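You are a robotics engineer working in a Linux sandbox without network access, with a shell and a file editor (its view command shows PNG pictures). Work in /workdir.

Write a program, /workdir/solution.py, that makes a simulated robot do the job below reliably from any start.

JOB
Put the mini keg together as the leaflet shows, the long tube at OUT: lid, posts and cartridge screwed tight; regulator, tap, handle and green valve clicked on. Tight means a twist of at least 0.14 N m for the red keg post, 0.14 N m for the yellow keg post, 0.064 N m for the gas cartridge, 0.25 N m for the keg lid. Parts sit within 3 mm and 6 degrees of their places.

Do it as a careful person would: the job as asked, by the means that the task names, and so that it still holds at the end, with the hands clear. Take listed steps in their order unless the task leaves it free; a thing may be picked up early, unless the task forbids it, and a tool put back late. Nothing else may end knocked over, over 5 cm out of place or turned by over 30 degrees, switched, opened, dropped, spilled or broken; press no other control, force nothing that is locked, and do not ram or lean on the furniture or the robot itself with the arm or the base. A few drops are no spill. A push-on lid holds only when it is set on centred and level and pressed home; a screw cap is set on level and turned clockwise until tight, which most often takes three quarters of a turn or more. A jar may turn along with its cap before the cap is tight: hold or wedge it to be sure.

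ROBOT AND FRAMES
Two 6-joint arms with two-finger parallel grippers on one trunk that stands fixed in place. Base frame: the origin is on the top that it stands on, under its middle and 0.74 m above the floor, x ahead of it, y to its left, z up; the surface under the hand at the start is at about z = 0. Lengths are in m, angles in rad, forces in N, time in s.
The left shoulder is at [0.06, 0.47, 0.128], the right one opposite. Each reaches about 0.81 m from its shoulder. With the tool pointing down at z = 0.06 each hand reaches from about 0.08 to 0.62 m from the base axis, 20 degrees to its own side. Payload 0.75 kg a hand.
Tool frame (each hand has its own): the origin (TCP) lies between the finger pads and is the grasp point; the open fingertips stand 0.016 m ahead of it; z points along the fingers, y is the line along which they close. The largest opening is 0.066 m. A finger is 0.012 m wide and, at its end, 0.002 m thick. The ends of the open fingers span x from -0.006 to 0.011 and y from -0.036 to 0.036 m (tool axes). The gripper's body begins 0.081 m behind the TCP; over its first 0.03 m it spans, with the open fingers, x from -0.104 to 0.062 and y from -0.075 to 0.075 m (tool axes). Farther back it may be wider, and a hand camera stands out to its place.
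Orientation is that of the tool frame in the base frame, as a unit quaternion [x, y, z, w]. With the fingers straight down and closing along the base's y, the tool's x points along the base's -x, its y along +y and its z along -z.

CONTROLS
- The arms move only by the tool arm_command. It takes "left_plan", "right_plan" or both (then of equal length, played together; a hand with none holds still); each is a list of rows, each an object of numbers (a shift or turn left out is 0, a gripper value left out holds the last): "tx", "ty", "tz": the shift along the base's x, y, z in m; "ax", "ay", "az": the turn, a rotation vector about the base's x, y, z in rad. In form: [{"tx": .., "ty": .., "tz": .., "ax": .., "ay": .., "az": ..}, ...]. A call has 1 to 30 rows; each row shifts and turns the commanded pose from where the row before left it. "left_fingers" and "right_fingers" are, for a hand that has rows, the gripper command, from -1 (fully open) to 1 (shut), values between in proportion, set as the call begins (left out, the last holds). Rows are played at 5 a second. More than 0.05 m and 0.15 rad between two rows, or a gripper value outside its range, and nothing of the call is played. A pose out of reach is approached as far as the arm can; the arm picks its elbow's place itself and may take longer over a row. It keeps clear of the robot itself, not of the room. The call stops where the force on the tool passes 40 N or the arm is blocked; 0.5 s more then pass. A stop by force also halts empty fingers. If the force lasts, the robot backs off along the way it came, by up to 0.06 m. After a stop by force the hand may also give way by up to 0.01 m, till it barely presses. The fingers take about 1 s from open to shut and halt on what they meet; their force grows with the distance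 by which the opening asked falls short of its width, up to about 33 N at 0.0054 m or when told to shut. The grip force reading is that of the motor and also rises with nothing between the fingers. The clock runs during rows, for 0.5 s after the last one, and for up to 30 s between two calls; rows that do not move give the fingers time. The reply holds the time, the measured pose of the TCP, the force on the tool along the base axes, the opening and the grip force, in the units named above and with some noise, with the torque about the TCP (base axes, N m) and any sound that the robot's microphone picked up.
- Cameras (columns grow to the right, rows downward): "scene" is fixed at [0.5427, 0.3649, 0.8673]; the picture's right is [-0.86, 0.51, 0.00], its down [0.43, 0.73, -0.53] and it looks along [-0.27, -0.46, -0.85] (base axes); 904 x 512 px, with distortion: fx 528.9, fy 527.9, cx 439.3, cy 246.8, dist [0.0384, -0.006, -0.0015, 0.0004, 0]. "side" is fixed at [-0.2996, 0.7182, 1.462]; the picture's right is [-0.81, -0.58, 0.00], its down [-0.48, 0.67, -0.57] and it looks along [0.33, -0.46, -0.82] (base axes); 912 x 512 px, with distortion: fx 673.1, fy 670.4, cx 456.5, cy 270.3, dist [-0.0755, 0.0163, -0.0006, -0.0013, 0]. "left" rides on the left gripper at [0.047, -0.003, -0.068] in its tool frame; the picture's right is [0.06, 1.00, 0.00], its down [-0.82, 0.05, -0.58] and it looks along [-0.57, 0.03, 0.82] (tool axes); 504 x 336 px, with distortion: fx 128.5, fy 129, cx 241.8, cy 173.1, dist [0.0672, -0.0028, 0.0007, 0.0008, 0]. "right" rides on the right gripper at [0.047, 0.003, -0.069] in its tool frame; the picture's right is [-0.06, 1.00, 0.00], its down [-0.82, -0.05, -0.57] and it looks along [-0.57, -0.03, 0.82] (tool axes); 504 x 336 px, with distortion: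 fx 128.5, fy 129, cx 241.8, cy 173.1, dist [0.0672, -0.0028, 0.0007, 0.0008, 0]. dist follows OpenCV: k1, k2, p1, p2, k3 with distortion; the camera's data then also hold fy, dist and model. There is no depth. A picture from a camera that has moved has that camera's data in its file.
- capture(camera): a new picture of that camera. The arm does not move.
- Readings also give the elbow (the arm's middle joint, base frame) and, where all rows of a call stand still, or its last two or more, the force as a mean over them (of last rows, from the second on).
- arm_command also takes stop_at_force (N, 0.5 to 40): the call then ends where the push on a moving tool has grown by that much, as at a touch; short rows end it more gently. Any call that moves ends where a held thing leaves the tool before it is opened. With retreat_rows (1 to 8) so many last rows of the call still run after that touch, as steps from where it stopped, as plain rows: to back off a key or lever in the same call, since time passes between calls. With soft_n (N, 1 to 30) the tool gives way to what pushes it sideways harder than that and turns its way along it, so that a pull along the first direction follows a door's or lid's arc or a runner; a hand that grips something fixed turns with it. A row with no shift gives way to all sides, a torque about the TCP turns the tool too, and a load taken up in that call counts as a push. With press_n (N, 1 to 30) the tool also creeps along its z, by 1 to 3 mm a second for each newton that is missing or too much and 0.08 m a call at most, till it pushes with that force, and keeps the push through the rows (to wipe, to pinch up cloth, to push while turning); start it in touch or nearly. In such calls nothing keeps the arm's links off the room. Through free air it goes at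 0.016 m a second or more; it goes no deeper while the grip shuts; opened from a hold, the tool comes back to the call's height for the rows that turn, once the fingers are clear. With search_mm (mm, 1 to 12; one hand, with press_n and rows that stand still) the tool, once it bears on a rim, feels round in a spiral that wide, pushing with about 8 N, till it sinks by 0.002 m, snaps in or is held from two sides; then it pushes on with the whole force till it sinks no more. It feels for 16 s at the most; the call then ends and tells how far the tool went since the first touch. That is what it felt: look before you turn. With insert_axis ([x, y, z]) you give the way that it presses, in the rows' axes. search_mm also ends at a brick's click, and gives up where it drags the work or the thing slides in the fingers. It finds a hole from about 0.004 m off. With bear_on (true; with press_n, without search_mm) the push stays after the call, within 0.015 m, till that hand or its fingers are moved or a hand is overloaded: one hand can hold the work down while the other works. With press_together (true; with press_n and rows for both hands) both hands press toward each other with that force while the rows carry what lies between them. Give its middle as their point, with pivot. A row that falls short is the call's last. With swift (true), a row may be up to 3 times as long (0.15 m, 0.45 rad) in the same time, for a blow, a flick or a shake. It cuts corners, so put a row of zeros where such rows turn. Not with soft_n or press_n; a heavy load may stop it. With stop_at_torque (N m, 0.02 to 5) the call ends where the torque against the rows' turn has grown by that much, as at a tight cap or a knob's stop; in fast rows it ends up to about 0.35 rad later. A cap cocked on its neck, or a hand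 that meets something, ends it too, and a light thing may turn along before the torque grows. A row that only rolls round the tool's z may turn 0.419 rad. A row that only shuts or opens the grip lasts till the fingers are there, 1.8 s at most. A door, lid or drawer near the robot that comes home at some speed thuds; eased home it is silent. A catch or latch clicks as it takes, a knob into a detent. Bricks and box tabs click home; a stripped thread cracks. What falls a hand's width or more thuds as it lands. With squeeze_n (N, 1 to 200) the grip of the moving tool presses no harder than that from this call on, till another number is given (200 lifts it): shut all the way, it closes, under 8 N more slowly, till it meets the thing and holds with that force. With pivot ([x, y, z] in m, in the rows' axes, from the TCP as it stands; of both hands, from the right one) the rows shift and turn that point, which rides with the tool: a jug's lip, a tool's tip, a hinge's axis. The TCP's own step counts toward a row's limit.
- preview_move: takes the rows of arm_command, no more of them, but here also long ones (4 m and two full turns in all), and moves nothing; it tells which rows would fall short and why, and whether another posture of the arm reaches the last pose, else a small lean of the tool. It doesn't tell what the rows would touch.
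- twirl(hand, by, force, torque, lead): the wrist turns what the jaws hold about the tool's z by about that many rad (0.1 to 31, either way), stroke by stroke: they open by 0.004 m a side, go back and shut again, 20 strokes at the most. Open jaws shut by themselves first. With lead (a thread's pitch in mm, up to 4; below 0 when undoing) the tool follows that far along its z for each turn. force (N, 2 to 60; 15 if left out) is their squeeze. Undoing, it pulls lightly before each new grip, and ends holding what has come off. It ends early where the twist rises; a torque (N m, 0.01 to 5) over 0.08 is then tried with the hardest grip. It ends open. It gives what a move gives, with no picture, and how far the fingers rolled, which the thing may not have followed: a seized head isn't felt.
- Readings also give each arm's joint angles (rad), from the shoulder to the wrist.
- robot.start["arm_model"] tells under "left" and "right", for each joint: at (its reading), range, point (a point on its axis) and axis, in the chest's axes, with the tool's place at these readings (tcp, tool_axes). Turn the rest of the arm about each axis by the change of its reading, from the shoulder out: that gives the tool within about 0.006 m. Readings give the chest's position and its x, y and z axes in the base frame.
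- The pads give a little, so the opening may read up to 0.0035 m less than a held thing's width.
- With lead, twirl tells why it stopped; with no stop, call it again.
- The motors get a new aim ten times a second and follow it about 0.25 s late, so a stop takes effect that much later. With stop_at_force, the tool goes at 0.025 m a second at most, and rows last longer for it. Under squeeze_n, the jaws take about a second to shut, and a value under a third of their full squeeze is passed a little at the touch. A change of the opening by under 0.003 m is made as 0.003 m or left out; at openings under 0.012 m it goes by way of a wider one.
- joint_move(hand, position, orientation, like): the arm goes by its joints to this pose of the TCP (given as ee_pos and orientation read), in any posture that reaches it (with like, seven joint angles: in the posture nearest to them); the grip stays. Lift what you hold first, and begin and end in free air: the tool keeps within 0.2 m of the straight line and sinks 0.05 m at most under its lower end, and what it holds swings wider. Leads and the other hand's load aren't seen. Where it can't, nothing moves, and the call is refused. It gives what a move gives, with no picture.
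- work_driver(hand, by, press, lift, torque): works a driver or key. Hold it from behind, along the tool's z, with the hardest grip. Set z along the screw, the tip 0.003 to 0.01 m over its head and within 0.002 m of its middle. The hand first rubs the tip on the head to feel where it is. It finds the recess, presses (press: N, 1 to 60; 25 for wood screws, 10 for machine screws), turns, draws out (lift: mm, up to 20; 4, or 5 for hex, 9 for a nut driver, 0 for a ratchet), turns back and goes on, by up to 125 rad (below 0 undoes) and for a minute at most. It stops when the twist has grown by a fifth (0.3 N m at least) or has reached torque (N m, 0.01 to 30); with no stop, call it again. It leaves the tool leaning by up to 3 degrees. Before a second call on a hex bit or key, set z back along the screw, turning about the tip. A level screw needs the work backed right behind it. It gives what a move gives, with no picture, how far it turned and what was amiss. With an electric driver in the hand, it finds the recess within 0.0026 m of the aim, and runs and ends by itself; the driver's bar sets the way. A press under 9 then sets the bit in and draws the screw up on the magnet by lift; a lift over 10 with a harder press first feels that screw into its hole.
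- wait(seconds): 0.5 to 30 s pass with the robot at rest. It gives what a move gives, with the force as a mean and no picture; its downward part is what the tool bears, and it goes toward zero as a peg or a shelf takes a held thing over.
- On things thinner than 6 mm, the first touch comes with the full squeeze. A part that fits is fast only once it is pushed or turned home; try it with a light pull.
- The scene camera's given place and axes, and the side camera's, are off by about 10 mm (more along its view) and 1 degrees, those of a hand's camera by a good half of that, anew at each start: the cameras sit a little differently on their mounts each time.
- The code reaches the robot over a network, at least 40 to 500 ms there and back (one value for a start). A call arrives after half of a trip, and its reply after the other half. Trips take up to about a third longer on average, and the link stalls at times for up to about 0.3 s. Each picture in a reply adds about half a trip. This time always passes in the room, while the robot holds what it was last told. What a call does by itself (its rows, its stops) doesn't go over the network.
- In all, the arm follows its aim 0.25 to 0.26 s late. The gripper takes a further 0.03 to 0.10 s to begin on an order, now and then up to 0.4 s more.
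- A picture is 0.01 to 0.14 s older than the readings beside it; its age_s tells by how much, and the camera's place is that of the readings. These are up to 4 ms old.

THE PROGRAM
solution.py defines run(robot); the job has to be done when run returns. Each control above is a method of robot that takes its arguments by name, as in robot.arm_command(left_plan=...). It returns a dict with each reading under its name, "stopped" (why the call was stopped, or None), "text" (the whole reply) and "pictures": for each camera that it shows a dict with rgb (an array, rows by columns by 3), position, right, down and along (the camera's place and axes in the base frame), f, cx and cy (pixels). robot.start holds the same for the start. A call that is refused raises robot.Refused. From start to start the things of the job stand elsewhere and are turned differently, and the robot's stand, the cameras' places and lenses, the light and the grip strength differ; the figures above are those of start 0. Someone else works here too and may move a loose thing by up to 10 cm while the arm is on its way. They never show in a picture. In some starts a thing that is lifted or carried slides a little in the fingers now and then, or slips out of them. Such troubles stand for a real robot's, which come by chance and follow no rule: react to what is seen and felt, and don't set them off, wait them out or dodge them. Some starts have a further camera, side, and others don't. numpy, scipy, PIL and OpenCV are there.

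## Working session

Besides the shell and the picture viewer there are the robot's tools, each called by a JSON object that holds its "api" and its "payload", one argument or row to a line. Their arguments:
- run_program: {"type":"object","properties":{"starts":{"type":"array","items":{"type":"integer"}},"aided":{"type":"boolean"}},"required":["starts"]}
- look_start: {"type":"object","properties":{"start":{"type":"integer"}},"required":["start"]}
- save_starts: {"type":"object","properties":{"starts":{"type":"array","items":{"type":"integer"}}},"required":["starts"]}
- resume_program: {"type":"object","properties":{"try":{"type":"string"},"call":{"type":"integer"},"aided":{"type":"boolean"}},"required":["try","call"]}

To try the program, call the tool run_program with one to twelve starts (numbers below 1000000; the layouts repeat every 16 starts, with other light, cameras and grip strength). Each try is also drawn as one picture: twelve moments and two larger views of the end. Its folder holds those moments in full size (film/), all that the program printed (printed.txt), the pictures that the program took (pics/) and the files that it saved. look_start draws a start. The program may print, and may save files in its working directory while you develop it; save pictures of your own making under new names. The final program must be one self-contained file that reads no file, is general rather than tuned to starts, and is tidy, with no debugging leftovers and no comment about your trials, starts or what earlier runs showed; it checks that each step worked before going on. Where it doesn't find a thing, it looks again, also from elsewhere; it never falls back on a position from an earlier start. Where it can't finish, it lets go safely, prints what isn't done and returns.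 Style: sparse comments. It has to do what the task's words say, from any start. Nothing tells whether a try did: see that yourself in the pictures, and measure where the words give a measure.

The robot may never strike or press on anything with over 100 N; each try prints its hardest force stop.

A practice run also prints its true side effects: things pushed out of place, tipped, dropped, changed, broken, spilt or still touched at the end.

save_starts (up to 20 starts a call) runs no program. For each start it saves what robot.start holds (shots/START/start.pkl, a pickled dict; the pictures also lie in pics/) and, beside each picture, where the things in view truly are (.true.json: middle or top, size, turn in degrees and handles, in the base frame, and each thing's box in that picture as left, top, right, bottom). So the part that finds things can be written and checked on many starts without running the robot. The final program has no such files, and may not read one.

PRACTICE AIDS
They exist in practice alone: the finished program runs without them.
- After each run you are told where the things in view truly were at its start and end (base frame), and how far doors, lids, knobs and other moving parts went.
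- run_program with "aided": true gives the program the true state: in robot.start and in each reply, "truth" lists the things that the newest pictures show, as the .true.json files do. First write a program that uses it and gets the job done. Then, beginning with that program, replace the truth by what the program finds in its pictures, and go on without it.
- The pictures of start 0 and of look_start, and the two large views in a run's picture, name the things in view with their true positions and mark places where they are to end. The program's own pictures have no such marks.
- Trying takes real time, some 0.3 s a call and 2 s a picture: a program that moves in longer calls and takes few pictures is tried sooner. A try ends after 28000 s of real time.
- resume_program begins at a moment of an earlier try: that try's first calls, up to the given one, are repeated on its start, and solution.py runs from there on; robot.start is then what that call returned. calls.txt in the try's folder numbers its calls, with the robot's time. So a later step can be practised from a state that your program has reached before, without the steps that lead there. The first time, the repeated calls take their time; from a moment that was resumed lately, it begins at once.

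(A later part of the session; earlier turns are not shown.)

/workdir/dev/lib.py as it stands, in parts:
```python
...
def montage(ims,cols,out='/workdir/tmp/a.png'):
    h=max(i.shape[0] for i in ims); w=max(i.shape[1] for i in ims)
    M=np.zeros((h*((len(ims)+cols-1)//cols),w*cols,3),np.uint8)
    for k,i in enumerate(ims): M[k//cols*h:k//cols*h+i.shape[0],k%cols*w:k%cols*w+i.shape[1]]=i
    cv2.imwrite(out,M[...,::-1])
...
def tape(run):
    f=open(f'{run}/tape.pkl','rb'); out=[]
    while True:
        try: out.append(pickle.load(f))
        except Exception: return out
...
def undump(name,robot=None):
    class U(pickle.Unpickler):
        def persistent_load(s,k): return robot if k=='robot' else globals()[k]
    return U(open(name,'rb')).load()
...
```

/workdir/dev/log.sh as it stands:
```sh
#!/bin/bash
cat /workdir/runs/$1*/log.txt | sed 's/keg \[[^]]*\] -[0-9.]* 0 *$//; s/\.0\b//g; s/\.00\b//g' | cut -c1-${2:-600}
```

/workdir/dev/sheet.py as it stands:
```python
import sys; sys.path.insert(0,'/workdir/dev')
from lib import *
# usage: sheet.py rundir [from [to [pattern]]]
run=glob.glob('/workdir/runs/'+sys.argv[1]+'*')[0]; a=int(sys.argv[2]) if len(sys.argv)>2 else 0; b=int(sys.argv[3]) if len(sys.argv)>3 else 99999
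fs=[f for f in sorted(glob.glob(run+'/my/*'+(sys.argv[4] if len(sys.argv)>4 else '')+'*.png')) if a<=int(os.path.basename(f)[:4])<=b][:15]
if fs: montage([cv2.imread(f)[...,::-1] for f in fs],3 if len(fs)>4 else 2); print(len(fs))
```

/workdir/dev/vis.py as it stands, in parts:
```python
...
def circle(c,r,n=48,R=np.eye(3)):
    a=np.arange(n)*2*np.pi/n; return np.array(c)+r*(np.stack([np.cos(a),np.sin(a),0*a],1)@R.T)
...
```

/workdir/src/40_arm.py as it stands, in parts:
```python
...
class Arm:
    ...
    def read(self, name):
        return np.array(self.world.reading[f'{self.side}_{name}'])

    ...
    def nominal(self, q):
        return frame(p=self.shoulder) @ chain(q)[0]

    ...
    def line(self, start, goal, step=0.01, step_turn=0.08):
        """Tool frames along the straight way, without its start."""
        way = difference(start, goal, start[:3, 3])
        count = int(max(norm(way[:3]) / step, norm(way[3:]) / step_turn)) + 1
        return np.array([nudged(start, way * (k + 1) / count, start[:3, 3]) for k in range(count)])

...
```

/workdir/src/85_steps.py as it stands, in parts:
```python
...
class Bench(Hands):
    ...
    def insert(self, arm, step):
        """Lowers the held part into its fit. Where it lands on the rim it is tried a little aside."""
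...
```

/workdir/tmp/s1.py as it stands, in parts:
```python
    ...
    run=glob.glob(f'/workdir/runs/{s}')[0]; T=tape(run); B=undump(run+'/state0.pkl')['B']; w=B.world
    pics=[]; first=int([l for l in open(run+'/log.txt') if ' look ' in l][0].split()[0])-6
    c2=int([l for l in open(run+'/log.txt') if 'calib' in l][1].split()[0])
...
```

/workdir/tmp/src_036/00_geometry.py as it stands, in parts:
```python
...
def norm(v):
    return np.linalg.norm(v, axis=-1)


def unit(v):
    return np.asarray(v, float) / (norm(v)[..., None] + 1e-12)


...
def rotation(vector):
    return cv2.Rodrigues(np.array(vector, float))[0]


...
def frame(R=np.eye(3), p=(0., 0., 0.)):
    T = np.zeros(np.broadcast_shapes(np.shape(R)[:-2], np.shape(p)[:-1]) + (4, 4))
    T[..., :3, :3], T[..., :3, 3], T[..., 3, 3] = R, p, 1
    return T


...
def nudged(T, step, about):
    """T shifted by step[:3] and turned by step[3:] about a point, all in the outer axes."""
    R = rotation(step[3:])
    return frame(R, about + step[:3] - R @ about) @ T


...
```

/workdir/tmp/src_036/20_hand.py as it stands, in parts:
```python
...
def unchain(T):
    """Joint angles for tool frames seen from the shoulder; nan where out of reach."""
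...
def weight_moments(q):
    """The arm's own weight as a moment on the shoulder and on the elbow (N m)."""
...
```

```bash
cd /workdir; bash dev/log.sh 041_start58 220 | awk '$1>=200' | grep -E "====|TROUBLE|TRUTH|sits|stroke|try|SEARCH|NOTHING|relay|SAVED|File|Error|look|felt" | cut -c1-150
```

```text
 200 look gasket [135.9 -211.3 2.7] 0.60 [137 -211 2.1] 1 err [1, 0, -1] tilt 0
 200 SAVED 0 t 447.10
 200 ==== gasket right cost 2.21 lean 0 depth 13.50 at [20.1 -11.6 4.5] yaw 30
 228 sits gasket 0.79 0.77 97 [-0.4 -0.1 0.5 -24.6 -7 -0.3]
 228 TRUTH gasket [1 -0.2 115] yaw -154 tilt 0 
 228 SAVED 1 t 495.40
 228 ==== lid right cost 0.29 lean 7.50 depth 11 at [-0 0 9] yaw 195
 241 TROUBLE stopped in row 5 (right hand): the held thing left the tool; the commanded pose is now the measured one
 252 look lid [393.8 -275.5 10] 0.72 [399.7 -279.7 8.4] 1 err [2, 0, 1] tilt 0
 252 ==== lid right cost 0.29 lean 7.50 depth 11 at [-0 0 9] yaw 195
 274 try 0 0 settled [0.4 -0.7 -1] at [0.2 -0.2 4.8] mouth 8 [-6.4 -6.6 3]
 278 sits lid 0.60 0.36 121 [-0.2 0.3 0.8 12.5 -5 0.3]
 278 TRUTH lid [0 0 129] yaw -63 tilt 0 
 278 stroke right 1.49 300 0
 301 stroke 3/13 6/14 10/8 5/8 5/9 4/7 5/10 8/6 4/6 1/8 3/8 51.80 turns 0.83 False
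 320 stroke 6/8 7/5 7/8 9/10 2/12 6/9 8/4 6/6 2/5 4/11 3/8 51.80 turns 1.67 False
 337 stroke 6/7 3/12 4/7 3/9 8/6 8/12 S84/-0 51.80 turns 2.02 True
 343 TRUTH lid [0 0 125] yaw -61 tilt 0 
 343 SAVED 2 t 690.10
 343 ==== green valve right cost inf lean -172.50 depth 13.50 at [0 -0 16] yaw 0
 343 relay 5.45 3.92 left 67.50 [269.1 228.7 8.7]
 363 ==== green valve left cost 1.56 lean 52.50 depth 13.50 at [0 0 16] yaw 120
 384 TROUBLE stopped in row 1 (left hand): the force on the tool changed by as much as was asked; the commanded pose now lies on the row's line, as fa
 401 felt : [-0.0006, 0.001, -0.0064] chest position: [-0.0001, 0.0002
 401 try 0 0 settled [0.5 -0.2 1.5] at [-0.1 -0.4 1.8] mouth 6.50 [3 -1.6 -2.5]
 408 sits green valve 0.73 0.55 37 [0.1 -0 -0.5 3.4 6.9 0.1]
 408 TRUTH green valve [0 0 137] yaw 150 tilt 3 
 408 SAVED 3 t 831.20
 408 ==== short tube left cost 1.52 lean 52.50 depth 11 at [0 -0 35] yaw 225
 430 try 0 0 settled [-0.1 -0.6 0.2] at [2.2 -0.5 33] mouth 34 [2.4 -1.2 4.4]
 438 try 1 0 settled [0.3 0.2 1.9] at [1 -2.8 34.8] mouth 34 [3 -3.7 5.1]
 446 try -1 0 settled [0.8 0.2 2.9] at [1.3 0.1 34.9] mouth 34 [-1.7 3 0.2]
 454 try 0 0 settled [-0.7 0 -1.3] at [2.3 -1.5 33.6] mouth 34 [1.7 -2.1 4.2]
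 462 try 0 0.90 settled [0.2 -0.4 3.3] at [0.5 -2 34] mouth 34 [0.2 -2 4.1]
 470 try 0 -0.90 settled [0 0.7 2.5] at [0.3 -1.9 33.6] mouth 34 [1.4 -2.1 3.2]
 478 try 2 0 settled [-0.3 -0.4 0.2] at [-0.1 -1 33.8] mouth 34 [-0.2 -0.1 3.2]
 486 try -2 0 settled [1.8 0.4 3.2] at [0.5 -0.6 34.1] mouth 34 [0.5 -0.9 2.1]
 493 try 3 0 settled [0 0.2 -0.4] at [-0.2 -0.2 28.6] mouth 34 [0.2 -0.3 0.7]
 498 sits short tube 0.13 0.05 36 [-0.2 -0.2 0.1 5.6 -7.5 -0.3]
 498 TRUTH short tube [-54.3 -11.2 130] yaw -173 tilt 0 
 498 SAVED 4 t 954.90
 498 ==== long tube left cost 1.23 lean 52.50 depth 8 at [0 -0 105] yaw 225
 522 try 0 0 settled [0.1 -0.5 -0.2] at [2.7 -4.7 105.7] mouth 104 [3.4 -4.2 10.4]
 530 try 1 0 settled [0.6 -0.7 2.6] at [-0.1 0.1 92.8] mouth 104 [5.6 -7.9 0]
 535 sits long tube 0.39 0.38 39 [-0.1 -0 -0.2 5.2 -6.1 -0.1]
 535 TRUTH long tube [58.7 -0.2 73] yaw -31 tilt 0 
 535 SAVED 5 t 1010.90
 535 ==== poppet left cost 4.37 lean 75 depth 13.50 at [0 0 15] yaw 75
 547 TROUBLE the fingers missed the poppet
 559 look poppet [388 271.3 4] NOTHING
 559 ==== poppet left cost 1.82 lean 52.50 depth 13.50 at [0 -0 15] yaw 210
 581 try 0 0 settled [-0.2 0.8 -0.7] at [2 -2.3 9.6] mouth 6 [-2 2.6 7.2]
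 589 try 1 0 settled [-0.4 -0.6 -1] at [3.2 -2 9.7] mouth 6 [3 -3.1 9.3]
 595 try -1 0 settled [-0.2 -0 -0.7] at [1.4 -0.6 4.7] mouth 6 [-2.6 4.7 3.4]
 599 sits poppet 0.31 0.20 37 [0.1 0.1 -0.1 3.5 0.9 0]
 599 TRUTH poppet [-66.7 17.7 117] yaw 37 tilt 90 
 599 SAVED 6 t 1109.70
 599 SEARCH poppet
 642 look poppet [212.4 25 14.8] 0.64 [213.3 25.4 14.6] 1 err [1, 1, 2] tilt 0
 642 ==== poppet right cost 0.29 lean 7.50 depth 11 at [-0 -0 15] yaw 255
 661 try 0 0 settled [0.1 0.2 0.7] at [-0.1 0.3 3.8] mouth 6 [2.9 4.9 5.5]
 669 try 1 0 settled [-0.1 -0.8 -0] at [-0.4 0.4 3.9] mouth 6 [4.4 4.7 5.5]
 677 try -1 0 settled [1.4 0.3 -3.2] at [2.7 1.1 4.5] mouth 6 [4.2 5.5 4.4]
 685 try 0 0 settled [0.2 -0.5 1.5] at [0.7 0.4 4.2] mouth 6 [-2.1 -2 13]
 693 try 0 0.90 settled [-0.2 0.9 0.4] at [1.7 1.5 4.8] mouth 6 [4.9 6 3.1]
 701 try 0 -0.90 settled [-0.6 -1.3 -3.8] at [0.6 1.8 12.6] mouth 6 [-4.3 -3.4 19.7]
 709 try 2 0 settled [-1.6 -2.9 -3] at [1.7 2.9 11.6] mouth 6 [-2.6 -1.8 17.3]
 717 try -2 0 settled [-0.5 0.2 -0.1] at [-0.8 -0.2 -1.2] mouth 6 [2.5 3.7 0.7]
 721 sits poppet 0.34 0.29 22 [-0.3 0 -0 -1 -4.4 0]
 721 TRUTH poppet [70.8 -1.2 125] yaw -31 tilt 0 
 721 SAVED 7 t 1310.10
 721 ==== red post right cost 1.58 lean 52.50 depth 8 at [0 0 9] yaw 285
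 746 try 0 0 settled [2.3 -2.6 -1.2] at [-1.9 2.1 15.6] mouth 11.30 [1.5 0.2 16.3]
 754 try 1 0 settled [2.2 -3 -4.5] at [-1.5 4.2 15.6] mouth 11.30 [-7.6 -5.8 10.9]
 762 try -1 0 settled [0.9 -1.9 -2.4] at [-0.6 2.8 16.5] mouth 11.30 [-5.4 -4.4 13.2]
 770 try 0 0 settled [1.3 -1.4 0.8] at [-1.7 2.5 11.9] mouth 11.30 [-4.5 -4 11.6]
 774 sits red post 0.29 0.17 110 [-0.1 -0.5 -0.3 7 -13.8 -0.3]
 774 TRUTH red post [-53.8 3.1 143] yaw -38 tilt 19 
 774 stroke right 5.75 120 10
 791 stroke 8/9 1/7 6/1 10/-0 10/1 15.70 turns 0.33 False
 795 TROUBLE the red post is not where it was
 801 stroke right 5.70 120 10
 803 TROUBLE the red post is not where it was
 808 stroke right 5.71 120 10
 810 TROUBLE the red post is not where it was
 814 stroke right 5.70 120 10
 816 TROUBLE the red post is not where it was
 820 stroke right 5.67 120 10
 822 TROUBLE the red post is not where it was
 826 stroke right 5.69 120 10
 828 TROUBLE the red post is not where it was
 832 stroke right 5.69 120 10
 834 TROUBLE the red post is not where it was
```

```bash
cd /workdir; bash dev/log.sh 041_start58 220 | awk '$1>=408 && $1<=535' | cut -c1-170; python dev/sheet.py 041_start58 416 535; cat dev/calls.py
```

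```text
 408 keg 0.50 303 [-0.5 -0 0.4 4.4 2.5 -28.4]
 408 sits green valve 0.73 0.55 37 [0.1 -0 -0.5 3.4 6.9 0.1]
 408 TRUTH green valve [0 0 137] yaw 150 tilt 3 
 408 SAVED 3 t 831.20
 408 ==== short tube left cost 1.52 lean 52.50 depth 11 at [0 -0 35] yaw 225
 410 fit 0.62 [-0.2 -1.1 -0.5 -0.1 -0.5 -0]
 412 fit 0.58 [0.3 0.3 0.3 -0 -0.4 0]
 417 close [0.3 0.3 0.5 -9.3 -4 2.8]
 418 shut 12.30 14 32.50
 420 load 0.52 [-0.1 0.1 -0.2 -12 -6 14.3] slid 0.64 [-1.3 0.1 -0.6 -0.8 90.2 22.8] 12.30
 422 load 0.45 [-0.1 -0.1 0.1 0.8 -0.5 -1.2] slid 0.58 [2.1 -0.1 3 -2.5 78.8 -3.3] 11.50
 422 keg 0.46 167 [0.3 -1.1 -0 5.5 -0.8 -4.8]
 424 load 0.47 [-0.1 -0 0 -0.6 -0.7 1.1] slid 0.59 [-2.7 -0 4.9 -2 -22.9 3.1] 11.50
 424 keg 0.44 190 [-1.3 1.2 1.5 16.7 17.2 25.5]
 430 try 0 0 settled [-0.1 -0.6 0.2] at [2.2 -0.5 33] mouth 34 [2.4 -1.2 4.4]
 432 load 0.59 [-0.2 -0 -0.1 -1.4 2.2 2.4] slid 0.61 [-0.5 -0 0.5 -2 22.1 2.1] 11.50
 432 keg 0.42 189 [2.3 -2.8 0.1 7.8 1 -19.8]
 438 try 1 0 settled [0.3 0.2 1.9] at [1 -2.8 34.8] mouth 34 [3 -3.7 5.1]
 440 load 0.61 [-0.3 -0 -0.8 -1.3 7.2 2] slid 0.55 [0.1 -0 -1.7 -1.6 27.1 2] 11.50
 440 keg 0.44 209 [-1 0.6 1.1 18.7 13.3 22.5]
 446 try -1 0 settled [0.8 0.2 2.9] at [1.3 0.1 34.9] mouth 34 [-1.7 3 0.2]
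 448 load 0.64 [-0.3 -0 -0.8 -0.4 8.1 0.1] slid 0.61 [-1 -0.1 0.2 -0.8 18.1 0.4] 11.50
 448 keg 0.44 230 [0.8 -0.8 1.1 15 19.9 16.6]
 454 try 0 0 settled [-0.7 0 -1.3] at [2.3 -1.5 33.6] mouth 34 [1.7 -2.1 4.2]
 456 load 0.60 [-0.4 -0 -0.8 -0.2 6.4 -0] slid 0.57 [-0 -0 -1.5 -1.1 35.2 -0.4] 11.50
 456 keg 0.43 203 [2.5 -2 1.1 17.3 14.3 -11.4]
 462 try 0 0.90 settled [0.2 -0.4 3.3] at [0.5 -2 34] mouth 34 [0.2 -2 4.1]
 464 load 0.61 [-0.5 -0 -0.8 -0.1 6.3 -0.3] slid 0.56 [0 -0 -1.6 -1.1 36.4 -0.2] 11.50
 464 keg 0.44 202 [1.4 -1.8 1.2 18.1 11.8 -0.4]
 470 try 0 -0.90 settled [0 0.7 2.5] at [0.3 -1.9 33.6] mouth 34 [1.4 -2.1 3.2]
 472 load 0.53 [-0.6 -0.1 -0.8 -0.1 4.6 -0.2] slid 0.55 [-4.7 -0.2 1.6 2.9 -19.1 -1.6] 11.50
 472 keg 0.46 196 [0.8 -1.7 1 16.7 17.2 -5.9]
 478 try 2 0 settled [-0.3 -0.4 0.2] at [-0.1 -1 33.8] mouth 34 [-0.2 -0.1 3.2]
 480 load 0.63 [-0.6 -0 -0.7 0.1 3.5 -0.5] slid 0.63 [0.2 -0 -1.7 -1.8 60.7 -0.3] 11.50
 480 keg 0.42 216 [1.4 -0.3 1.2 14.9 15.8 19.3]
 486 try -2 0 settled [1.8 0.4 3.2] at [0.5 -0.6 34.1] mouth 34 [0.5 -0.9 2.1]
 488 load 0.59 [-0.6 -0 -0.8 0.1 5 -0.4] slid 0.60 [0 -0 -1.4 -1.6 51.3 -2.3] 11.50
 488 keg 0.46 188 [1.7 -2.1 1 17.9 16.4 -17.2]
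 493 try 3 0 settled [0 0.2 -0.4] at [-0.2 -0.2 28.6] mouth 34 [0.2 -0.3 0.7]
 498 keg 0.44 286 [2.1 -2.9 0.6 10.3 3.3 -26.5]
 498 sits short tube 0.13 0.05 36 [-0.2 -0.2 0.1 5.6 -7.5 -0.3]
 498 TRUTH short tube [-54.3 -11.2 130] yaw -173 tilt 0 
 498 SAVED 4 t 954.90
 498 ==== long tube left cost 1.23 lean 52.50 depth 8 at [0 -0 105] yaw 225
 501 fit 0.70 [-1.5 -1 -0.3 0 -1 -0.2]
 503 fit 0.63 [0.4 0.7 0.4 -0.7 -0.6 -0.8]
 505 fit 0.66 [0.3 0.4 0.2 -0.6 -0.5 -2.8]
 509 close [-0.1 0.5 -0.1 3.6 0.6 -3.6]
 510 shut 12.30 14 32.70
 512 load 0.71 [-0.2 0 -0.5 -1.1 -3.6 1.3] slid 0.73 [0.7 -0 -2.3 -1.8 -27.9 1.3] 12.30
 514 load 0.69 [0.4 0 -1 -0.7 11.5 1.2] slid 0.76 [1.8 -0.1 -4.7 -0.9 -13.5 0.8] 12.30
 514 keg 0.50 64 [0.5 -0.7 0.5 -1.8 -2.2 -2.7]
 516 load 0.68 [0.5 0 -1 -0.5 15.4 0.8] slid 0.74 [1.7 -0.1 -3.9 -0.4 6.8 0.5] 12.30
 516 keg 0.50 82 [0.3 0.4 0.7 4.9 2.1 1.1]
 522 try 0 0 settled [0.1 -0.5 -0.2] at [2.7 -4.7 105.7] mouth 104 [3.4 -4.2 10.4]
 524 load 0.66 [0.4 0 -1.2 -2.2 14.6 3.5] slid 0.74 [-0.7 0 -2.3 0.2 78 1.8] 12.30
 524 keg 0.54 68 [0.2 -0.1 0.4 2 -0.3 -0.6]
 530 try 1 0 settled [0.6 -0.7 2.6] at [-0.1 0.1 92.8] mouth 104 [5.6 -7.9 0]
 535 keg 0.51 333 [-0.1 -0.2 0.6 6.2 -1.4 5.6]
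 535 sits long tube 0.39 0.38 39 [-0.1 -0 -0.2 5.2 -6.1 -0.1]
 535 TRUTH long tube [58.7 -0.2 73] yaw -31 tilt 0 
 535 SAVED 5 t 1010.90
 535 ==== poppet left cost 4.37 lean 75 depth 13.50 at [0 0 15] yaw 75
15
import sys; sys.path.insert(0,'/workdir/dev')
from lib import *
# usage: calls.py rundir first last   (numbers as in log.txt; base = n at resume)
run=glob.glob('/workdir/runs/'+sys.argv[1]+'*')[0]; T=tape(run); base=int(sys.argv[4]) if len(sys.argv)>4 else 0
for i in range(int(sys.argv[2])-base,min(int(sys.argv[3])-base+1,len(T))):
    n,k,r=T[i]
    if n=='capture': continue
    side='left' if 'left_plan' in k or k.get('hand')=='left' else 'right'
    kk={a:(len(b) if a.endswith('plan') else np.round(b,3).tolist() if not isinstance(b,str) else b) for a,b in k.items()}
    tot=np.sum([[x[c] for c in('tx','ty','tz','ax','ay','az')] for x in k[side+'_plan']],0)*1e3 if side+'_plan' in k else np.zeros(0)
    g=lambda x:np.array(r.get(f'{side}_{x}',0))
    print(i+base,n[:5],kk,tot.round(1),'t',r.get('clock'),'p',(g('ee_pos')*1e3).round(1),'F',g('wrist_force'),'M',g('torque'),'o',(g('opening')*1e3).round(1),g('grasp_force'),[l for l in r.get('text','').split('\n') if not l.startswith(('left_','right_','clock','chest'))])
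```

View /workdir/tmp/a.png

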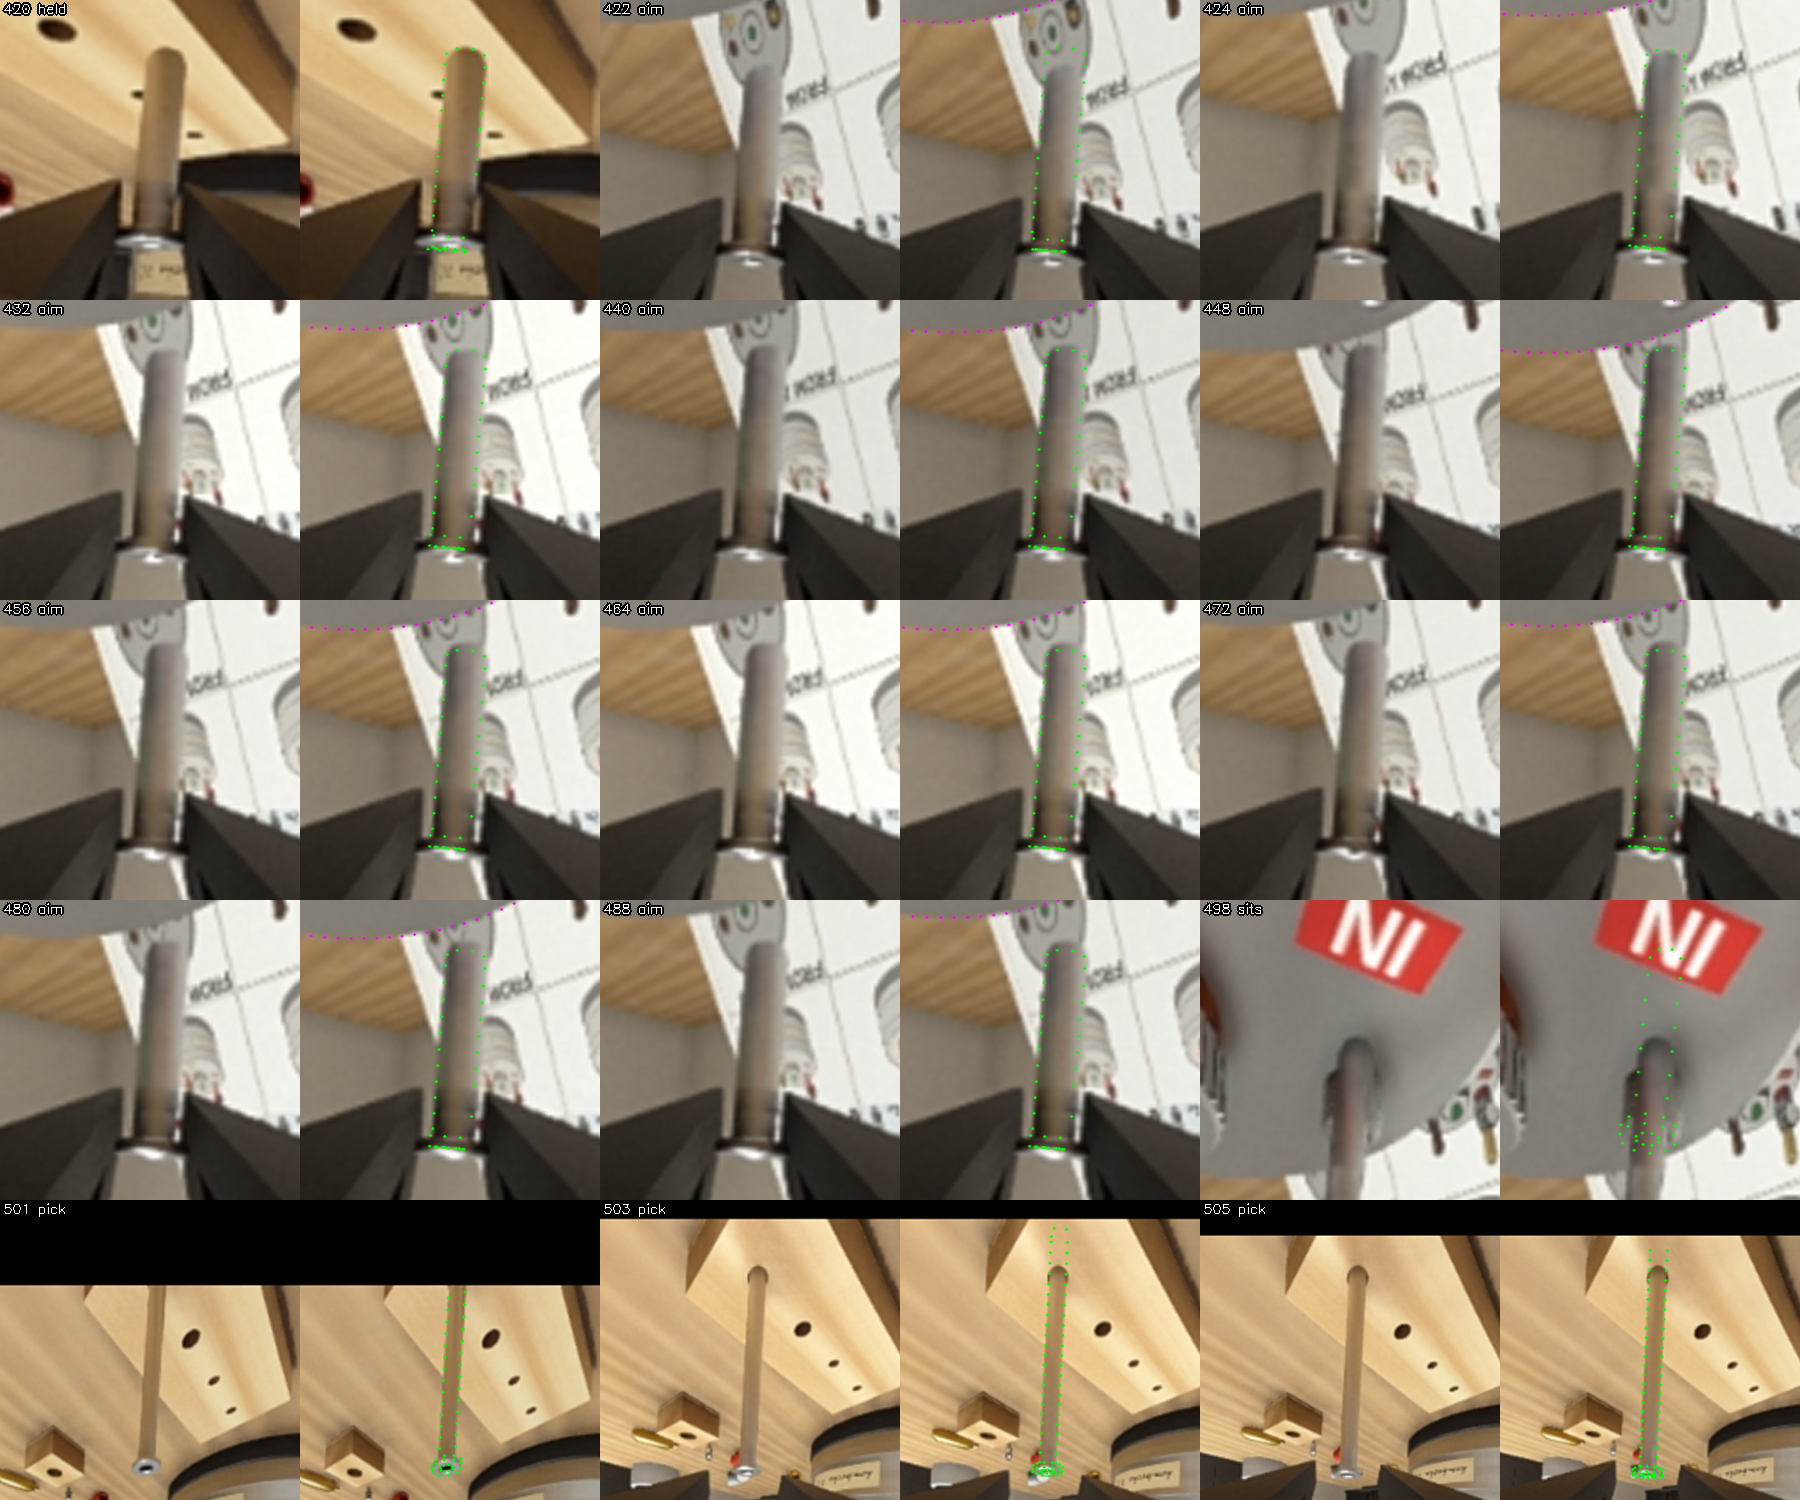

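```bash
cd /workdir; bash dev/log.sh 041_start57 220 | awk '$1>=200' | grep -E "====|TROUBLE|TRUTH|sits|stroke|try|SEARCH|NOTHING|relay|File|Error|look|felt|press" | cut -c1-140
```

```text
 212 sits gasket 0.73 0.71 99 [0.6 -0.3 0.1 19.1 24.8 0.3]
 212 TRUTH gasket [0.9 1.1 115] yaw -33 tilt 0 
 212 ==== lid right cost 0.29 lean 7.50 depth 11 at [-0 0 9] yaw 135
 236 try 0 0 settled [-0 0.6 -0.7] at [0 -0.5 11.8] mouth 8 [-7 -8.6 11.2]
 244 try 1 0 settled [1 -0.5 0.1] at [0.9 2 3.7] mouth 8 [3.6 5.2 -1.6]
 248 sits lid 0.64 0.41 90 [0.2 0.1 0.7 14.1 16.2 -0.2]
 248 TRUTH lid [0 0 129] yaw 71 tilt 0 
 248 stroke right 1.44 300 0
 271 stroke 4/7 7/8 5/7 6/8 5/11 3/11 4/10 5/9 6/12 6/10 6/6 51.80 turns 0.83 False
 291 stroke 4/6 6/12 6/10 8/5 10/6 7/8 6/9 5/5 4/8 4/8 3/8 51.80 turns 1.67 False
 309 stroke 4/6 10/2 4/4 7/-0 12/0 6/0 23/2 56/-0 97/5 51.70 turns 2.10 True
 314 TRUTH lid [0 0 125] yaw 41 tilt 0 
 314 ==== green valve right cost 3.93 lean 67.50 depth 13.50 at [0 0 16] yaw 225
 341 TROUBLE stopped in row 1 (right hand): the force on the tool changed by as much as was asked; the commanded pose now lies on the row's 
 359 TROUBLE stopped in row 1 (right hand): the force on the tool changed by as much as was asked; the commanded pose now lies on the row's 
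 376 look green valve [173.8 -231.9 11.4] 0.70 [179 -236.9 10.5] 0 err [1, 1, 2] tilt 90
 376 ==== green valve right cost 4.20 lean 67.50 depth 13.50 at [0 0 16] yaw 225
 398 felt : [-0.0001, -0.0016, -0.0037] chest position: [0, 0.0001, 
 398 try 0 0 settled [-0 -0.2 -0.1] at [0.7 0.1 4.3] mouth 6.50 [-0.4 1.3 0]
 400 press 10 [2.1 1.6 9.6]
 401 press 15 [1.7 1.9 13.7]
 402 press 20 [3.1 1.8 19.3]
 403 press 25 [2.9 2.9 22.1]
 404 press 29 [3.7 4.5 25.4]
 405 press 33 [1.9 5.8 24.8]
 410 sits green valve 0.63 0.46 37 [0.1 0.2 -1 4 0.2 0.1]
 410 TRUTH green valve [1 0.1 136] yaw -127 tilt 1 
 410 ==== short tube left cost 0.22 lean 30 depth 8 at [0 0 35] yaw 60
 432 try 0 0 settled [-0.5 -0.2 -0.7] at [0.3 0.1 20.8] mouth 34 [4.1 -7.8 0.4]
 437 sits short tube 0.27 0.25 37 [-0.3 -0.2 -0.1 7.1 -10.7 -0]
 437 TRUTH short tube [-57.2 0 108] yaw -90 tilt 0 
 437 ==== long tube right cost 1.45 lean 52.50 depth 8 at [-0 0 105] yaw 165
 461 try 0 0 settled [0.6 -0.9 -1.1] at [0.7 7.5 106.4] mouth 104 [3 0.4 18.4]
 469 try 1 0 settled [0 -3.1 -4.4] at [-1.5 8 110.6] mouth 104 [2.8 2.8 14.8]
 477 try -1 0 settled [1 -0.6 0] at [-1.1 4.4 106] mouth 104 [2.4 1.4 10.8]
 482 sits long tube 0.40 0.39 39 [0.1 0 -0 -6.3 5 -0.2]
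 482 TRUTH long tube [58.3 -0.9 73] yaw -25 tilt 0 
 482 ==== poppet left cost 0.81 lean 30 depth 13.50 at [0 0 15] yaw 45
 507 try 0 0 settled [-0.4 0.6 1.7] at [0.3 -0.4 1] mouth 6 [-0.8 1.9 6]
 511 sits poppet 0.17 0.27 37 [0.2 0.1 0.2 1.8 8.8 0]
 511 TRUTH poppet [-58.2 -0.1 132] yaw 74 tilt 0 
 511 ==== poppet right cost 1.87 lean 22.50 depth 11 at [-0 0 15] yaw 75
 536 try 0 0 settled [-0.2 0.5 0.1] at [1 0.3 8.1] mouth 6 [-3.4 -3.6 11.9]
 540 try 1 0 settled [-0.2 0 -0.8] at [3.3 3.5 7.1] mouth 6 [-1.5 -2.2 16.4]
 548 try -1 0 settled [0.6 0.9 0.1] at [3.2 2.7 7.4] mouth 6 [-1.7 -1.6 15.9]
 556 try 0 0 settled [-0.2 -0.1 -0.8] at [0.9 0.3 6.6] mouth 6 [-5.8 -6.5 15.7]
 564 try 0 0.90 settled [-0.3 -0.1 -0.3] at [1.6 -0.2 1.1] mouth 6 [-2.8 -4.3 11.1]
 568 sits poppet 0.30 0.31 37 [0.4 -0 0.6 -2.3 4.8 -0.1]
 568 TRUTH poppet [58.2 0.1 132] yaw 69 tilt 0 
 568 ==== red post right cost inf lean -172.50 depth 13.50 at [0 -0 9] yaw 0
 568 relay 1.16 0.10 left -97.50 [178.1 236.3 12.9]
 585 ==== red post left cost 1.07 lean 52.50 depth 8 at [0 0 25] yaw 60
 612 try 0 0 settled [-0.2 -0.2 1.1] at [1.2 -1.9 12.6] mouth 11.30 [-2.3 3.8 9.6]
 620 try 1 0 settled [-1.7 -0.8 -1.2] at [1.3 -2.7 13.6] mouth 11.30 [-1.7 2.6 11]
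 628 try -1 0 settled [-0.4 0.8 0.1] at [1.1 -1.4 13.9] mouth 11.30 [-2.3 5.2 10.3]
 636 try 0 0 settled [0.2 -0.1 0.1] at [1.1 -1.1 11.3] mouth 11.30 [-4.2 6.5 10.3]
 644 try 0 0.90 settled [0.4 0.5 -1.6] at [0.8 -3.1 14] mouth 11.30 [-3 3.1 11]
 652 try 0 -0.90 settled [-0 -0.4 -2] at [2.3 -1.4 14] mouth 11.30 [-2.2 4.5 8.7]
 660 try 2 0 settled [0.2 0 -2.3] at [1.7 -0.6 6.8] mouth 11.30 [-2.8 3.7 9.5]
 664 sits red post 0.63 0.47 114 [-0 -0 0.8 -10.7 -21 -0.1]
 664 TRUTH red post [-58.1 -1.1 134] yaw 123 tilt 0 
 664 stroke right 1.47 300 0
 687 stroke 0/4 7/2 2/2 1/2 4/4 6/6 5/4 6/1 5/3 8/9 5/4 16.60 turns 0.83 False
 707 stroke 5/3 2/6 4/8 5/7 4/6 5/2 4/4 1/3 4/3 4/1 7/1 15.70 turns 1.67 False
 727 stroke 4/-0 3/2 1/6 2/3 5/6 3/2 2/1 5/5 5/1 3/-0 2/2 16.70 turns 2.50 False
 746 stroke 6/0 4/1 1/6 3/6 5/-0 2/6 8/5 9/8 23/1 35/3 15.70 turns 3.06 True
 751 TRUTH red post [-58.2 0.9 129] yaw 124 tilt 0 
 751 ==== yellow post right cost 1.29 lean 52.50 depth 8 at [0 0 25] yaw 225
 772 try 0 0 settled [0 0.2 1] at [-0.4 -0.3 7.1] mouth 11.30 [0.1 -3 13.9]
 776 sits yellow post 0.48 0.35 113 [-0.1 -0.1 0.2 -6.7 -7.8 0.1]
 776 TRUTH yellow post [58.1 1.1 134] yaw -50 tilt 0 
 776 stroke right 1.51 285 0
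 797 stroke 2/6 2/4 1/6 1/7 3/9 5/7 7/5 4/1 4/2 1/4 15.70 turns 0.79 False
 816 stroke 3/-3 3/-3 3/3 3/2 4/2 1/-0 7/-2 5/1 4/-0 5/-0 15.70 turns 1.58 False
 835 stroke 2/0 6/2 5/4 4/-0 6/-0 1/2 8/0 4/1 1/-0 5/1 16.60 turns 2.37 False
 859 stroke 4/0 3/7 6/4 3/7 -2/6 4/4 4/0 4/2 4/2 10/-0 25/8 21/3 -1/2 S39/-4 15.80 turns 3.13 True
 864 TRUTH yellow post [58.2 0.1 129] yaw -50 tilt 0 
 864 ==== regulator right cost 18.81 lean 82.50 depth 13.50 at [-0 -0 11] yaw 270
 864 relay 3.93 1.03 right -97.50 [395.3 -327.3 17.3]
 884 ==== regulator right cost 2.96 lean -45 depth 11 at [-0 -4.8 27] yaw 0
 909 try 0 0 settled [0 1.6 2.8] at [0.1 -0.8 4.2] mouth 17.50 [0.6 0.6 1.2]
 911 press 10 [0.6 1.7 13.3]
 912 press 15 [2.8 3.3 20]
 917 sits regulator 0.57 0.62 193 [0.2 -0 0.4 5.3 11.3 -0.9]
 917 TRUTH regulator [-57.9 -4.1 152] yaw -95 tilt 0 
 917 ==== tap right cost 2.45 lean 75 depth 8 at [0 -0 11] yaw 0
 941 try 0 0 settled [0.3 -0.9 -1.1] at [-0.6 0.8 7.7] mouth 17.50 [6.7 3.7 -0.9]
 943 press 10 [4 4.1 12.2]
 944 press 15 [2.7 2.6 17.1]
 945 press 20 [3.7 3.4 21.8]
 946 press 25 [3.4 3.3 26.5]
 951 sits tap 0.55 0.54 106 [-0.2 0.4 -0.1 1 8.9 12.9]
 951 TRUTH tap [57.7 -17 149] yaw -97 tilt 0 
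 951 ==== cartridge left cost 2.07 lean 60 depth 13.50 at [0 0 50] yaw 60
 974 try 0 0 settled [0.1 -0.8 1.5] at [2.1 -0.3 6] mouth 9 [0.7 -1.6 5.3]
 977 try 1 0 settled [-0 0.2 -0.7] at [1.7 -0.6 7.4] mouth 9 [-0.5 -3.5 8.9]
 985 try -1 0 settled [-0.3 -0.7 -0.7] at [1.1 -0.3 5.1] mouth 9 [1.4 0.8 4]
 989 sits cartridge 0.81 0.72 68 [0.4 0 -0.1 -3 4.4 0.1]
 989 TRUTH cartridge [-58.2 -0.1 194] yaw 143 tilt 0 
 989 stroke right 1.85 300 0
1012 stroke 2/4 2/10 2/4 2/1 2/1 0/9 1/4 3/4 -1/3 4/3 1/8 16.70 turns 0.83 False
1032 stroke 4/14 4/4 1/3 2/14 2/4 -1/13 1/4 2/7 3/8 -1/8 5/5 16.70 turns 1.67 False
1052 stroke 4/14 3/10 2/2 5/13 1/6 1/4 4/10 1/4 4/6 4/11 1/13 16.70 turns 2.50 False
1074 stroke 3/12 5/3 6/5 1/9 1/7 5/3 8/14 10/4 10/6 12/4 13/6 13/3 16/2 16.70 turns 3.18 True
1079 TRUTH cartridge [-58.2 -0.1 191] yaw 143 tilt 0 
1079 ==== handle right cost 9.78 lean -90 depth 8 at [0 -0 40] yaw 210
1079 relay 2.09 1.11 right 105 [408.6 -367.1 9.7]
1099 ==== handle right cost 0.99 lean 45 depth 11 at [0 0 40] yaw 135
1114 TROUBLE stopped in row 4 (right hand): the held thing left the tool; the commanded pose is now the measured one
1125 look handle [439.5 -331.2 10] 0.67 [445.2 -377.4 13.9] 0.05 err [3, 6, 3] tilt 86
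1131 look handle [445.2 -377.4 13.9] 0.68 [445.2 -377.4 14.2] 0.05 err [3, 6, 3] tilt 86
1131 ==== handle right cost 1.37 lean 52.50 depth 11 at [0 0 40] yaw 225
1154 try 0 0 settled [0.4 -0.1 -0] at [-0.2 0.3 2.4] mouth 10.50 [-0.8 -1.1 7.7]
1155 press 10 [5 0.7 17.1]
1156 press 15 [2.4 0.6 21.6]
1157 press 20 [1.5 2.4 24.1]
1162 sits handle 0.70 0.62 105 [0.1 0.1 0 8.4 5.2 -0]
1162 TRUTH handle [58.2 0.1 183] yaw -73 tilt 0 
```

```bash
cd /workdir; cat > dev/joints.py <<'E'
import sys; sys.path.insert(0,'/workdir/dev')
from lib import *
def series(run,k):
    """per call: (n, side, rows, aim joints, q, options) from state k on, as long as the aim is known"""
    run=glob.glob('/workdir/runs/'+run+'*')[0]; T=tape(run); S=undump(f'{run}/state{k}.pkl'); w=S['w']; out=[]
    arms={a.side:a for a in w.arms}; known={a.side:a.aim_known for a in w.arms}
    for i in range(S['n']+1,len(T)):
        n,kw,r=T[i]
        if 'clock' not in r: continue
        w.reading=r
        if n=='joint_move':
            a=arms[kw['hand']]; qq=kw['orientation']; a.aim=frame(rotation(unit(qq[:3])*2*np.arctan2(norm(qq[:3]),qq[3])),kw['position']); known[a.side]=True
        elif n=='arm_command':
            a=arms['left' if 'left_plan' in kw else 'right']; rows=kw[a.side+'_plan']
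            for x in rows: a.aim=nudged(a.aim,np.array([x[c] for c in('tx','ty','tz','ax','ay','az')]),a.aim[:3,3])
            if r['stopped']: a.aim=a.nominal(a.q); known[a.side]=False
        else: a=arms[kw['camera']]; rows=[]
        out.append(dict(n=i,name=n,side=a.side,rows=len(rows) if n!='joint_move' else 0,aim=unchain(frame(p=-a.shoulder)@a.aim),q=a.q,known=known[a.side],t=r['clock'],F=a.read('wrist_force'),kw=kw))
    return out
if __name__=='__main__':
    prev={}
    for d in series(sys.argv[1],int(sys.argv[2])):
        p=prev.get(d['side'],d); prev[d['side']]=d
        if int(sys.argv[3])<=d['n']<=int(sys.argv[4]):
            f=lambda v:' '.join(f'{x*1e3:6.1f}' for x in v)
            sag=SAG*np.r_[1,weight_moments(d['q']),1,1,1]
            print(d['n'],d['name'][:3],f"{d['rows']:2}",int(d['known']),'da',f(d['aim']-p['aim']),'| dq',f(d['q']-p['q']),'| e',f(d['aim']-d['q']-sag))
E
python dev/joints.py 041_start57 7 600 645
```

```text
601 arm  6 1 da   -5.5   12.4   28.7   24.6   -7.5  -38.9 | dq   -0.1   14.3   10.7   12.1   -3.7  -24.0 | e   -0.2   12.4    2.8    2.6   -0.6   -0.1
603 arm  2 1 da   -1.8   -3.5   -1.6    1.5    2.6   -0.9 | dq   -0.8    0.9   -0.7   -3.0    5.2    3.0 | e   -1.2    8.0    1.9    7.1   -3.2   -4.0
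604 arm  2 1 da   -1.4   -3.8   -2.3    4.0   -0.5   -2.7 | dq   -3.6    0.1    0.4    5.0    3.3   -3.0 | e    1.0    4.0   -0.7    6.1   -7.0   -3.7
605 arm  2 1 da    0.1   -3.1   -2.5    6.8   -0.8   -6.1 | dq    0.1    0.2   -1.0   11.8   -4.5  -16.0 | e    1.0    0.7   -2.2    1.0   -3.3    6.2
606 arm  7 1 da   -5.5   30.3   45.1   66.9  -28.8  -89.7 | dq   -4.5   16.9   41.5   72.2  -33.1  -89.0 | e   -0.0   14.1    1.3   -4.3    1.0    5.5
608 arm  2 1 da    1.7    3.6    1.8    3.8   -1.3    0.2 | dq    0.1    5.6   -0.0    0.0    1.1   -0.0 | e    1.5   12.1    3.1   -0.5   -1.4    5.7
609 arm  2 1 da    0.2   -2.1   -1.2    5.2    2.2   -1.8 | dq   -0.3    0.4   -0.1    5.0    3.8   -1.0 | e    2.1    9.7    2.0   -0.2   -3.0    4.9
610 arm  2 1 da   -0.0   -2.0   -1.2    2.6   -0.2   -2.8 | dq    0.1    0.1   -0.3    5.1    0.1   -6.0 | e    1.9    7.5    1.1   -2.7   -3.4    8.2
611 arm  2 1 da   -0.5   -1.9   -0.7   -0.2    0.4   -0.9 | dq   -0.2    0.2   -0.0   -0.0   -0.1    2.0 | e    1.6    5.4    0.4   -2.9   -2.9    5.3
612 arm  7 1 da    2.7   17.7   29.5   43.2  -29.0  -54.0 | dq   -0.0   -0.2   15.2   45.8  -24.3  -42.0 | e    4.3   23.4   14.7   -5.4   -7.5   -6.7
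613 arm  4 1 da    0.0  -44.3  -35.3  -47.7   27.4   58.0 | dq    3.0   -1.5   -8.0  -47.8   12.6   37.0 | e    1.3  -19.4  -12.6   -5.4    7.3   14.3
615 arm  2 1 da   -0.2   -4.6   -3.1   -2.0    3.0   -0.9 | dq   -0.8  -11.3   -0.1   -1.0    6.5    5.0 | e    1.9  -12.8  -15.6   -6.4    3.8    8.4
616 arm  2 1 da    3.1    7.4    2.6   -4.2  -11.4    0.3 | dq    0.0   -0.4   -5.4   -8.9   -0.1    2.0 | e    5.0   -5.0   -7.6   -1.6   -7.5    6.6
617 arm  2 1 da    3.4    9.4    4.4   -3.3   -7.9    3.5 | dq    2.7    0.0   -0.6   -2.3  -13.3    2.0 | e    5.7    4.4   -2.6   -2.6   -2.1    8.1
618 arm  2 1 da    2.1    8.2    5.1   -6.6    2.1    6.4 | dq    2.1   -0.0    0.9   -4.8   -0.6    8.0 | e    5.6   12.5    1.6   -4.5    0.6    6.5
619 arm  2 1 da    1.4    7.2    4.5   -7.1   -0.1    5.5 | dq    4.5    3.3    4.1   -5.3   -1.3    5.0 | e    2.5   16.4    2.0   -6.3    1.9    7.0
620 arm  8 1 da   -4.9   14.3   16.3   26.9  -20.4  -32.2 | dq   -3.6    6.1    5.1   32.9  -16.4  -24.0 | e    1.3   24.7   13.2  -12.3   -2.2   -1.2
621 arm  4 1 da    3.2  -43.9  -35.8  -47.0   29.0   56.8 | dq    3.3   -1.0   -7.8  -64.6   19.3   49.0 | e    1.2  -18.2  -14.9    5.2    7.4    6.6
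623 arm  2 1 da   -1.0   -3.8   -3.1   11.0   -1.6   -1.6 | dq    0.7  -12.7   -7.7    1.8   13.6   14.0 | e   -0.4   -9.3  -10.2   14.5   -7.8   -8.9
624 arm  2 1 da    1.4   12.2    6.4   -3.2  -18.7    0.1 | dq   -0.3   -0.7    0.5   10.9  -27.6  -12.0 | e    1.3    3.6   -4.2    0.4    1.2    3.1
625 arm  2 1 da    1.3   11.9    8.3   -7.9    5.5    4.0 | dq    0.3    0.5    2.6   -8.9    5.7    7.0 | e    2.3   15.0    1.5    1.3    1.0    0.1
626 arm  2 1 da    1.7   10.6    6.3   -1.3   -1.9    1.4 | dq    0.6   11.5   -0.3    0.1    0.1    1.0 | e    3.3   14.3    8.1   -0.1   -1.1    0.5
627 arm  2 1 da   -1.3   -1.3    0.1    0.4    6.7   -2.3 | dq    0.2   -0.2    1.2    2.2   -0.3    0.0 | e    1.8   13.1    7.0   -1.9    6.0   -1.8
628 arm  8 1 da  -13.1   19.5   12.7   69.8    2.0  -89.2 | dq  -10.9    5.3    6.3   67.7   10.7  -73.0 | e   -0.3   27.4   13.3    0.2   -2.8  -18.0
629 arm  4 1 da    2.4  -44.0  -35.6  -46.1   25.2   56.4 | dq   -0.8   -0.6  -26.9  -45.7   25.4   37.0 | e    2.9  -16.0    4.6   -0.1   -3.0    1.4
631 arm  2 1 da   -0.1    4.8    5.5   -8.5    7.5    4.0 | dq    0.0   -1.0    1.3   -7.2    1.0    3.0 | e    2.8  -10.2    8.8   -1.4    3.6    2.4
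632 arm  2 1 da    0.5    5.2    5.0   -3.3    4.6    3.7 | dq   -0.1    0.4    1.9   -2.8   12.3    4.0 | e    3.4   -5.4   11.9   -2.0   -4.0    2.1
633 arm  2 1 da    0.7    4.7    3.4   -0.1   -7.3    0.9 | dq    1.6   -0.5    2.5  -11.1   -5.7   10.0 | e    2.5   -0.3   12.8    9.1   -5.6   -7.0
634 arm  2 1 da    0.8    3.3    2.1    5.3   -6.4   -0.6 | dq    0.6   -0.6    6.6    7.0  -12.1   -3.0 | e    2.7    3.6    8.2    7.3    0.1   -4.6
635 arm  2 1 da    0.6    1.1    0.7    5.2   -1.4   -2.1 | dq    1.0    0.3    1.8    4.2   -3.0   -2.0 | e    2.3    4.4    7.1    8.4    1.7   -4.7
636 arm  8 1 da   -6.3   22.9   22.9   53.1  -24.8  -66.9 | dq   -3.9    5.1   14.2   56.8  -13.1  -49.0 | e   -0.0   22.2   15.8    4.7  -10.1  -22.5
637 arm  5 1 da    2.6  -44.0  -35.6  -46.2   28.0   56.6 | dq   -0.1   -1.3  -11.5  -31.1   18.1   18.0 | e    2.7  -20.5   -8.3  -10.5   -0.1   16.1
639 arm  2 1 da    0.6   -2.3   -1.0    1.5    3.5   -3.0 | dq    0.1   -3.1   -0.7   -4.9    1.7   10.0 | e    3.3  -19.8   -8.6   -4.1    1.7    3.0
640 arm  2 1 da    1.8    0.8    0.4    1.6   -0.6   -5.0 | dq   -0.2   -0.5   -1.5   -0.1    0.4  -10.0 | e    5.3  -18.4   -6.7   -2.3    0.8    8.0
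641 arm  2 1 da    1.7    2.0    1.5    2.2    0.4   -0.1 | dq    3.3   -0.8   -0.1    0.0   -0.3   -0.0 | e    3.6  -15.7   -5.1   -0.2    1.5    7.9
642 arm  2 1 da   -0.0    1.9    2.2   -3.0   -2.0    3.5 | dq   -0.0   -0.4   -0.4    1.1   -0.1    0.0 | e    3.6  -13.4   -2.6   -4.3   -0.4   11.4
643 arm  2 1 da   -0.0    2.5    2.6   -4.2   -1.9    3.6 | dq    0.4   -0.4    0.0  -11.9   -3.8   17.0 | e    3.1  -10.5   -0.0    3.5    1.5   -2.0
644 arm  8 1 da    3.2   33.9   39.7   46.4  -44.0  -52.5 | dq   -0.6    1.4   19.1   55.9  -30.9  -42.0 | e    7.0   22.0   20.5   -6.0  -11.6  -12.4
645 arm  4 1 da    0.0  -44.1  -35.5  -47.7   28.1   57.8 | dq    4.0   -3.2   -9.0  -51.2   15.3   40.0 | e    2.9  -18.9   -5.9   -2.5    1.1    5.3
```

```bash
cd /workdir; cat > tmp/j2.py <<'E'
import sys; sys.path.insert(0,'/workdir/dev')
from joints import *
D=[]
for run in ('041_start56','041_start57','041_start58'):
    prev={}; log=open(glob.glob(f'runs/{run}*')[0]+'/log.txt').read().split('\n')
    closes=[int(l.split()[0]) for l in log if ' close ' in l]
    for d in series(run,0):
        p=prev.get(d['side'],d); prev[d['side']]=d
        if d['rows']==2 and d['known'] and any(c-5<=d['n']<=c for c in closes):
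            sag=SAG*np.r_[1,weight_moments(d['q']),1,1,1]
            D.append(np.r_[d['aim']-p['q']-sag,d['q']-p['q'],d['aim']-p['aim']]*1e3)
D=np.array(D); print(len(D))
ims=[]
for j in range(6):
    im=np.full((400,400,3),255,np.uint8); s=200/(35 if j in(1,2) else 20)
    cv2.line(im,(0,200),(400,200),(200,200,200)); cv2.line(im,(200,0),(200,400),(200,200,200)); cv2.line(im,(0,400),(400,0),(200,200,200))
    for k in range(-30,31,5): cv2.line(im,(int(200+k*s),197),(int(200+k*s),203),(0,0,0)); cv2.line(im,(197,int(200+k*s)),(203,int(200+k*s)),(0,0,0))
    for r in D: cv2.circle(im,(int(200+r[j]*s),int(200-r[6+j]*s)),2,(255,0,0) if r[12+j]>0 else (0,0,255),-1)
    cv2.putText(im,f'j{j}',(5,15),0,.5,(0,0,0)); ims.append(im)
montage(ims,3)
E
python tmp/j2.py
```

```text
101
```

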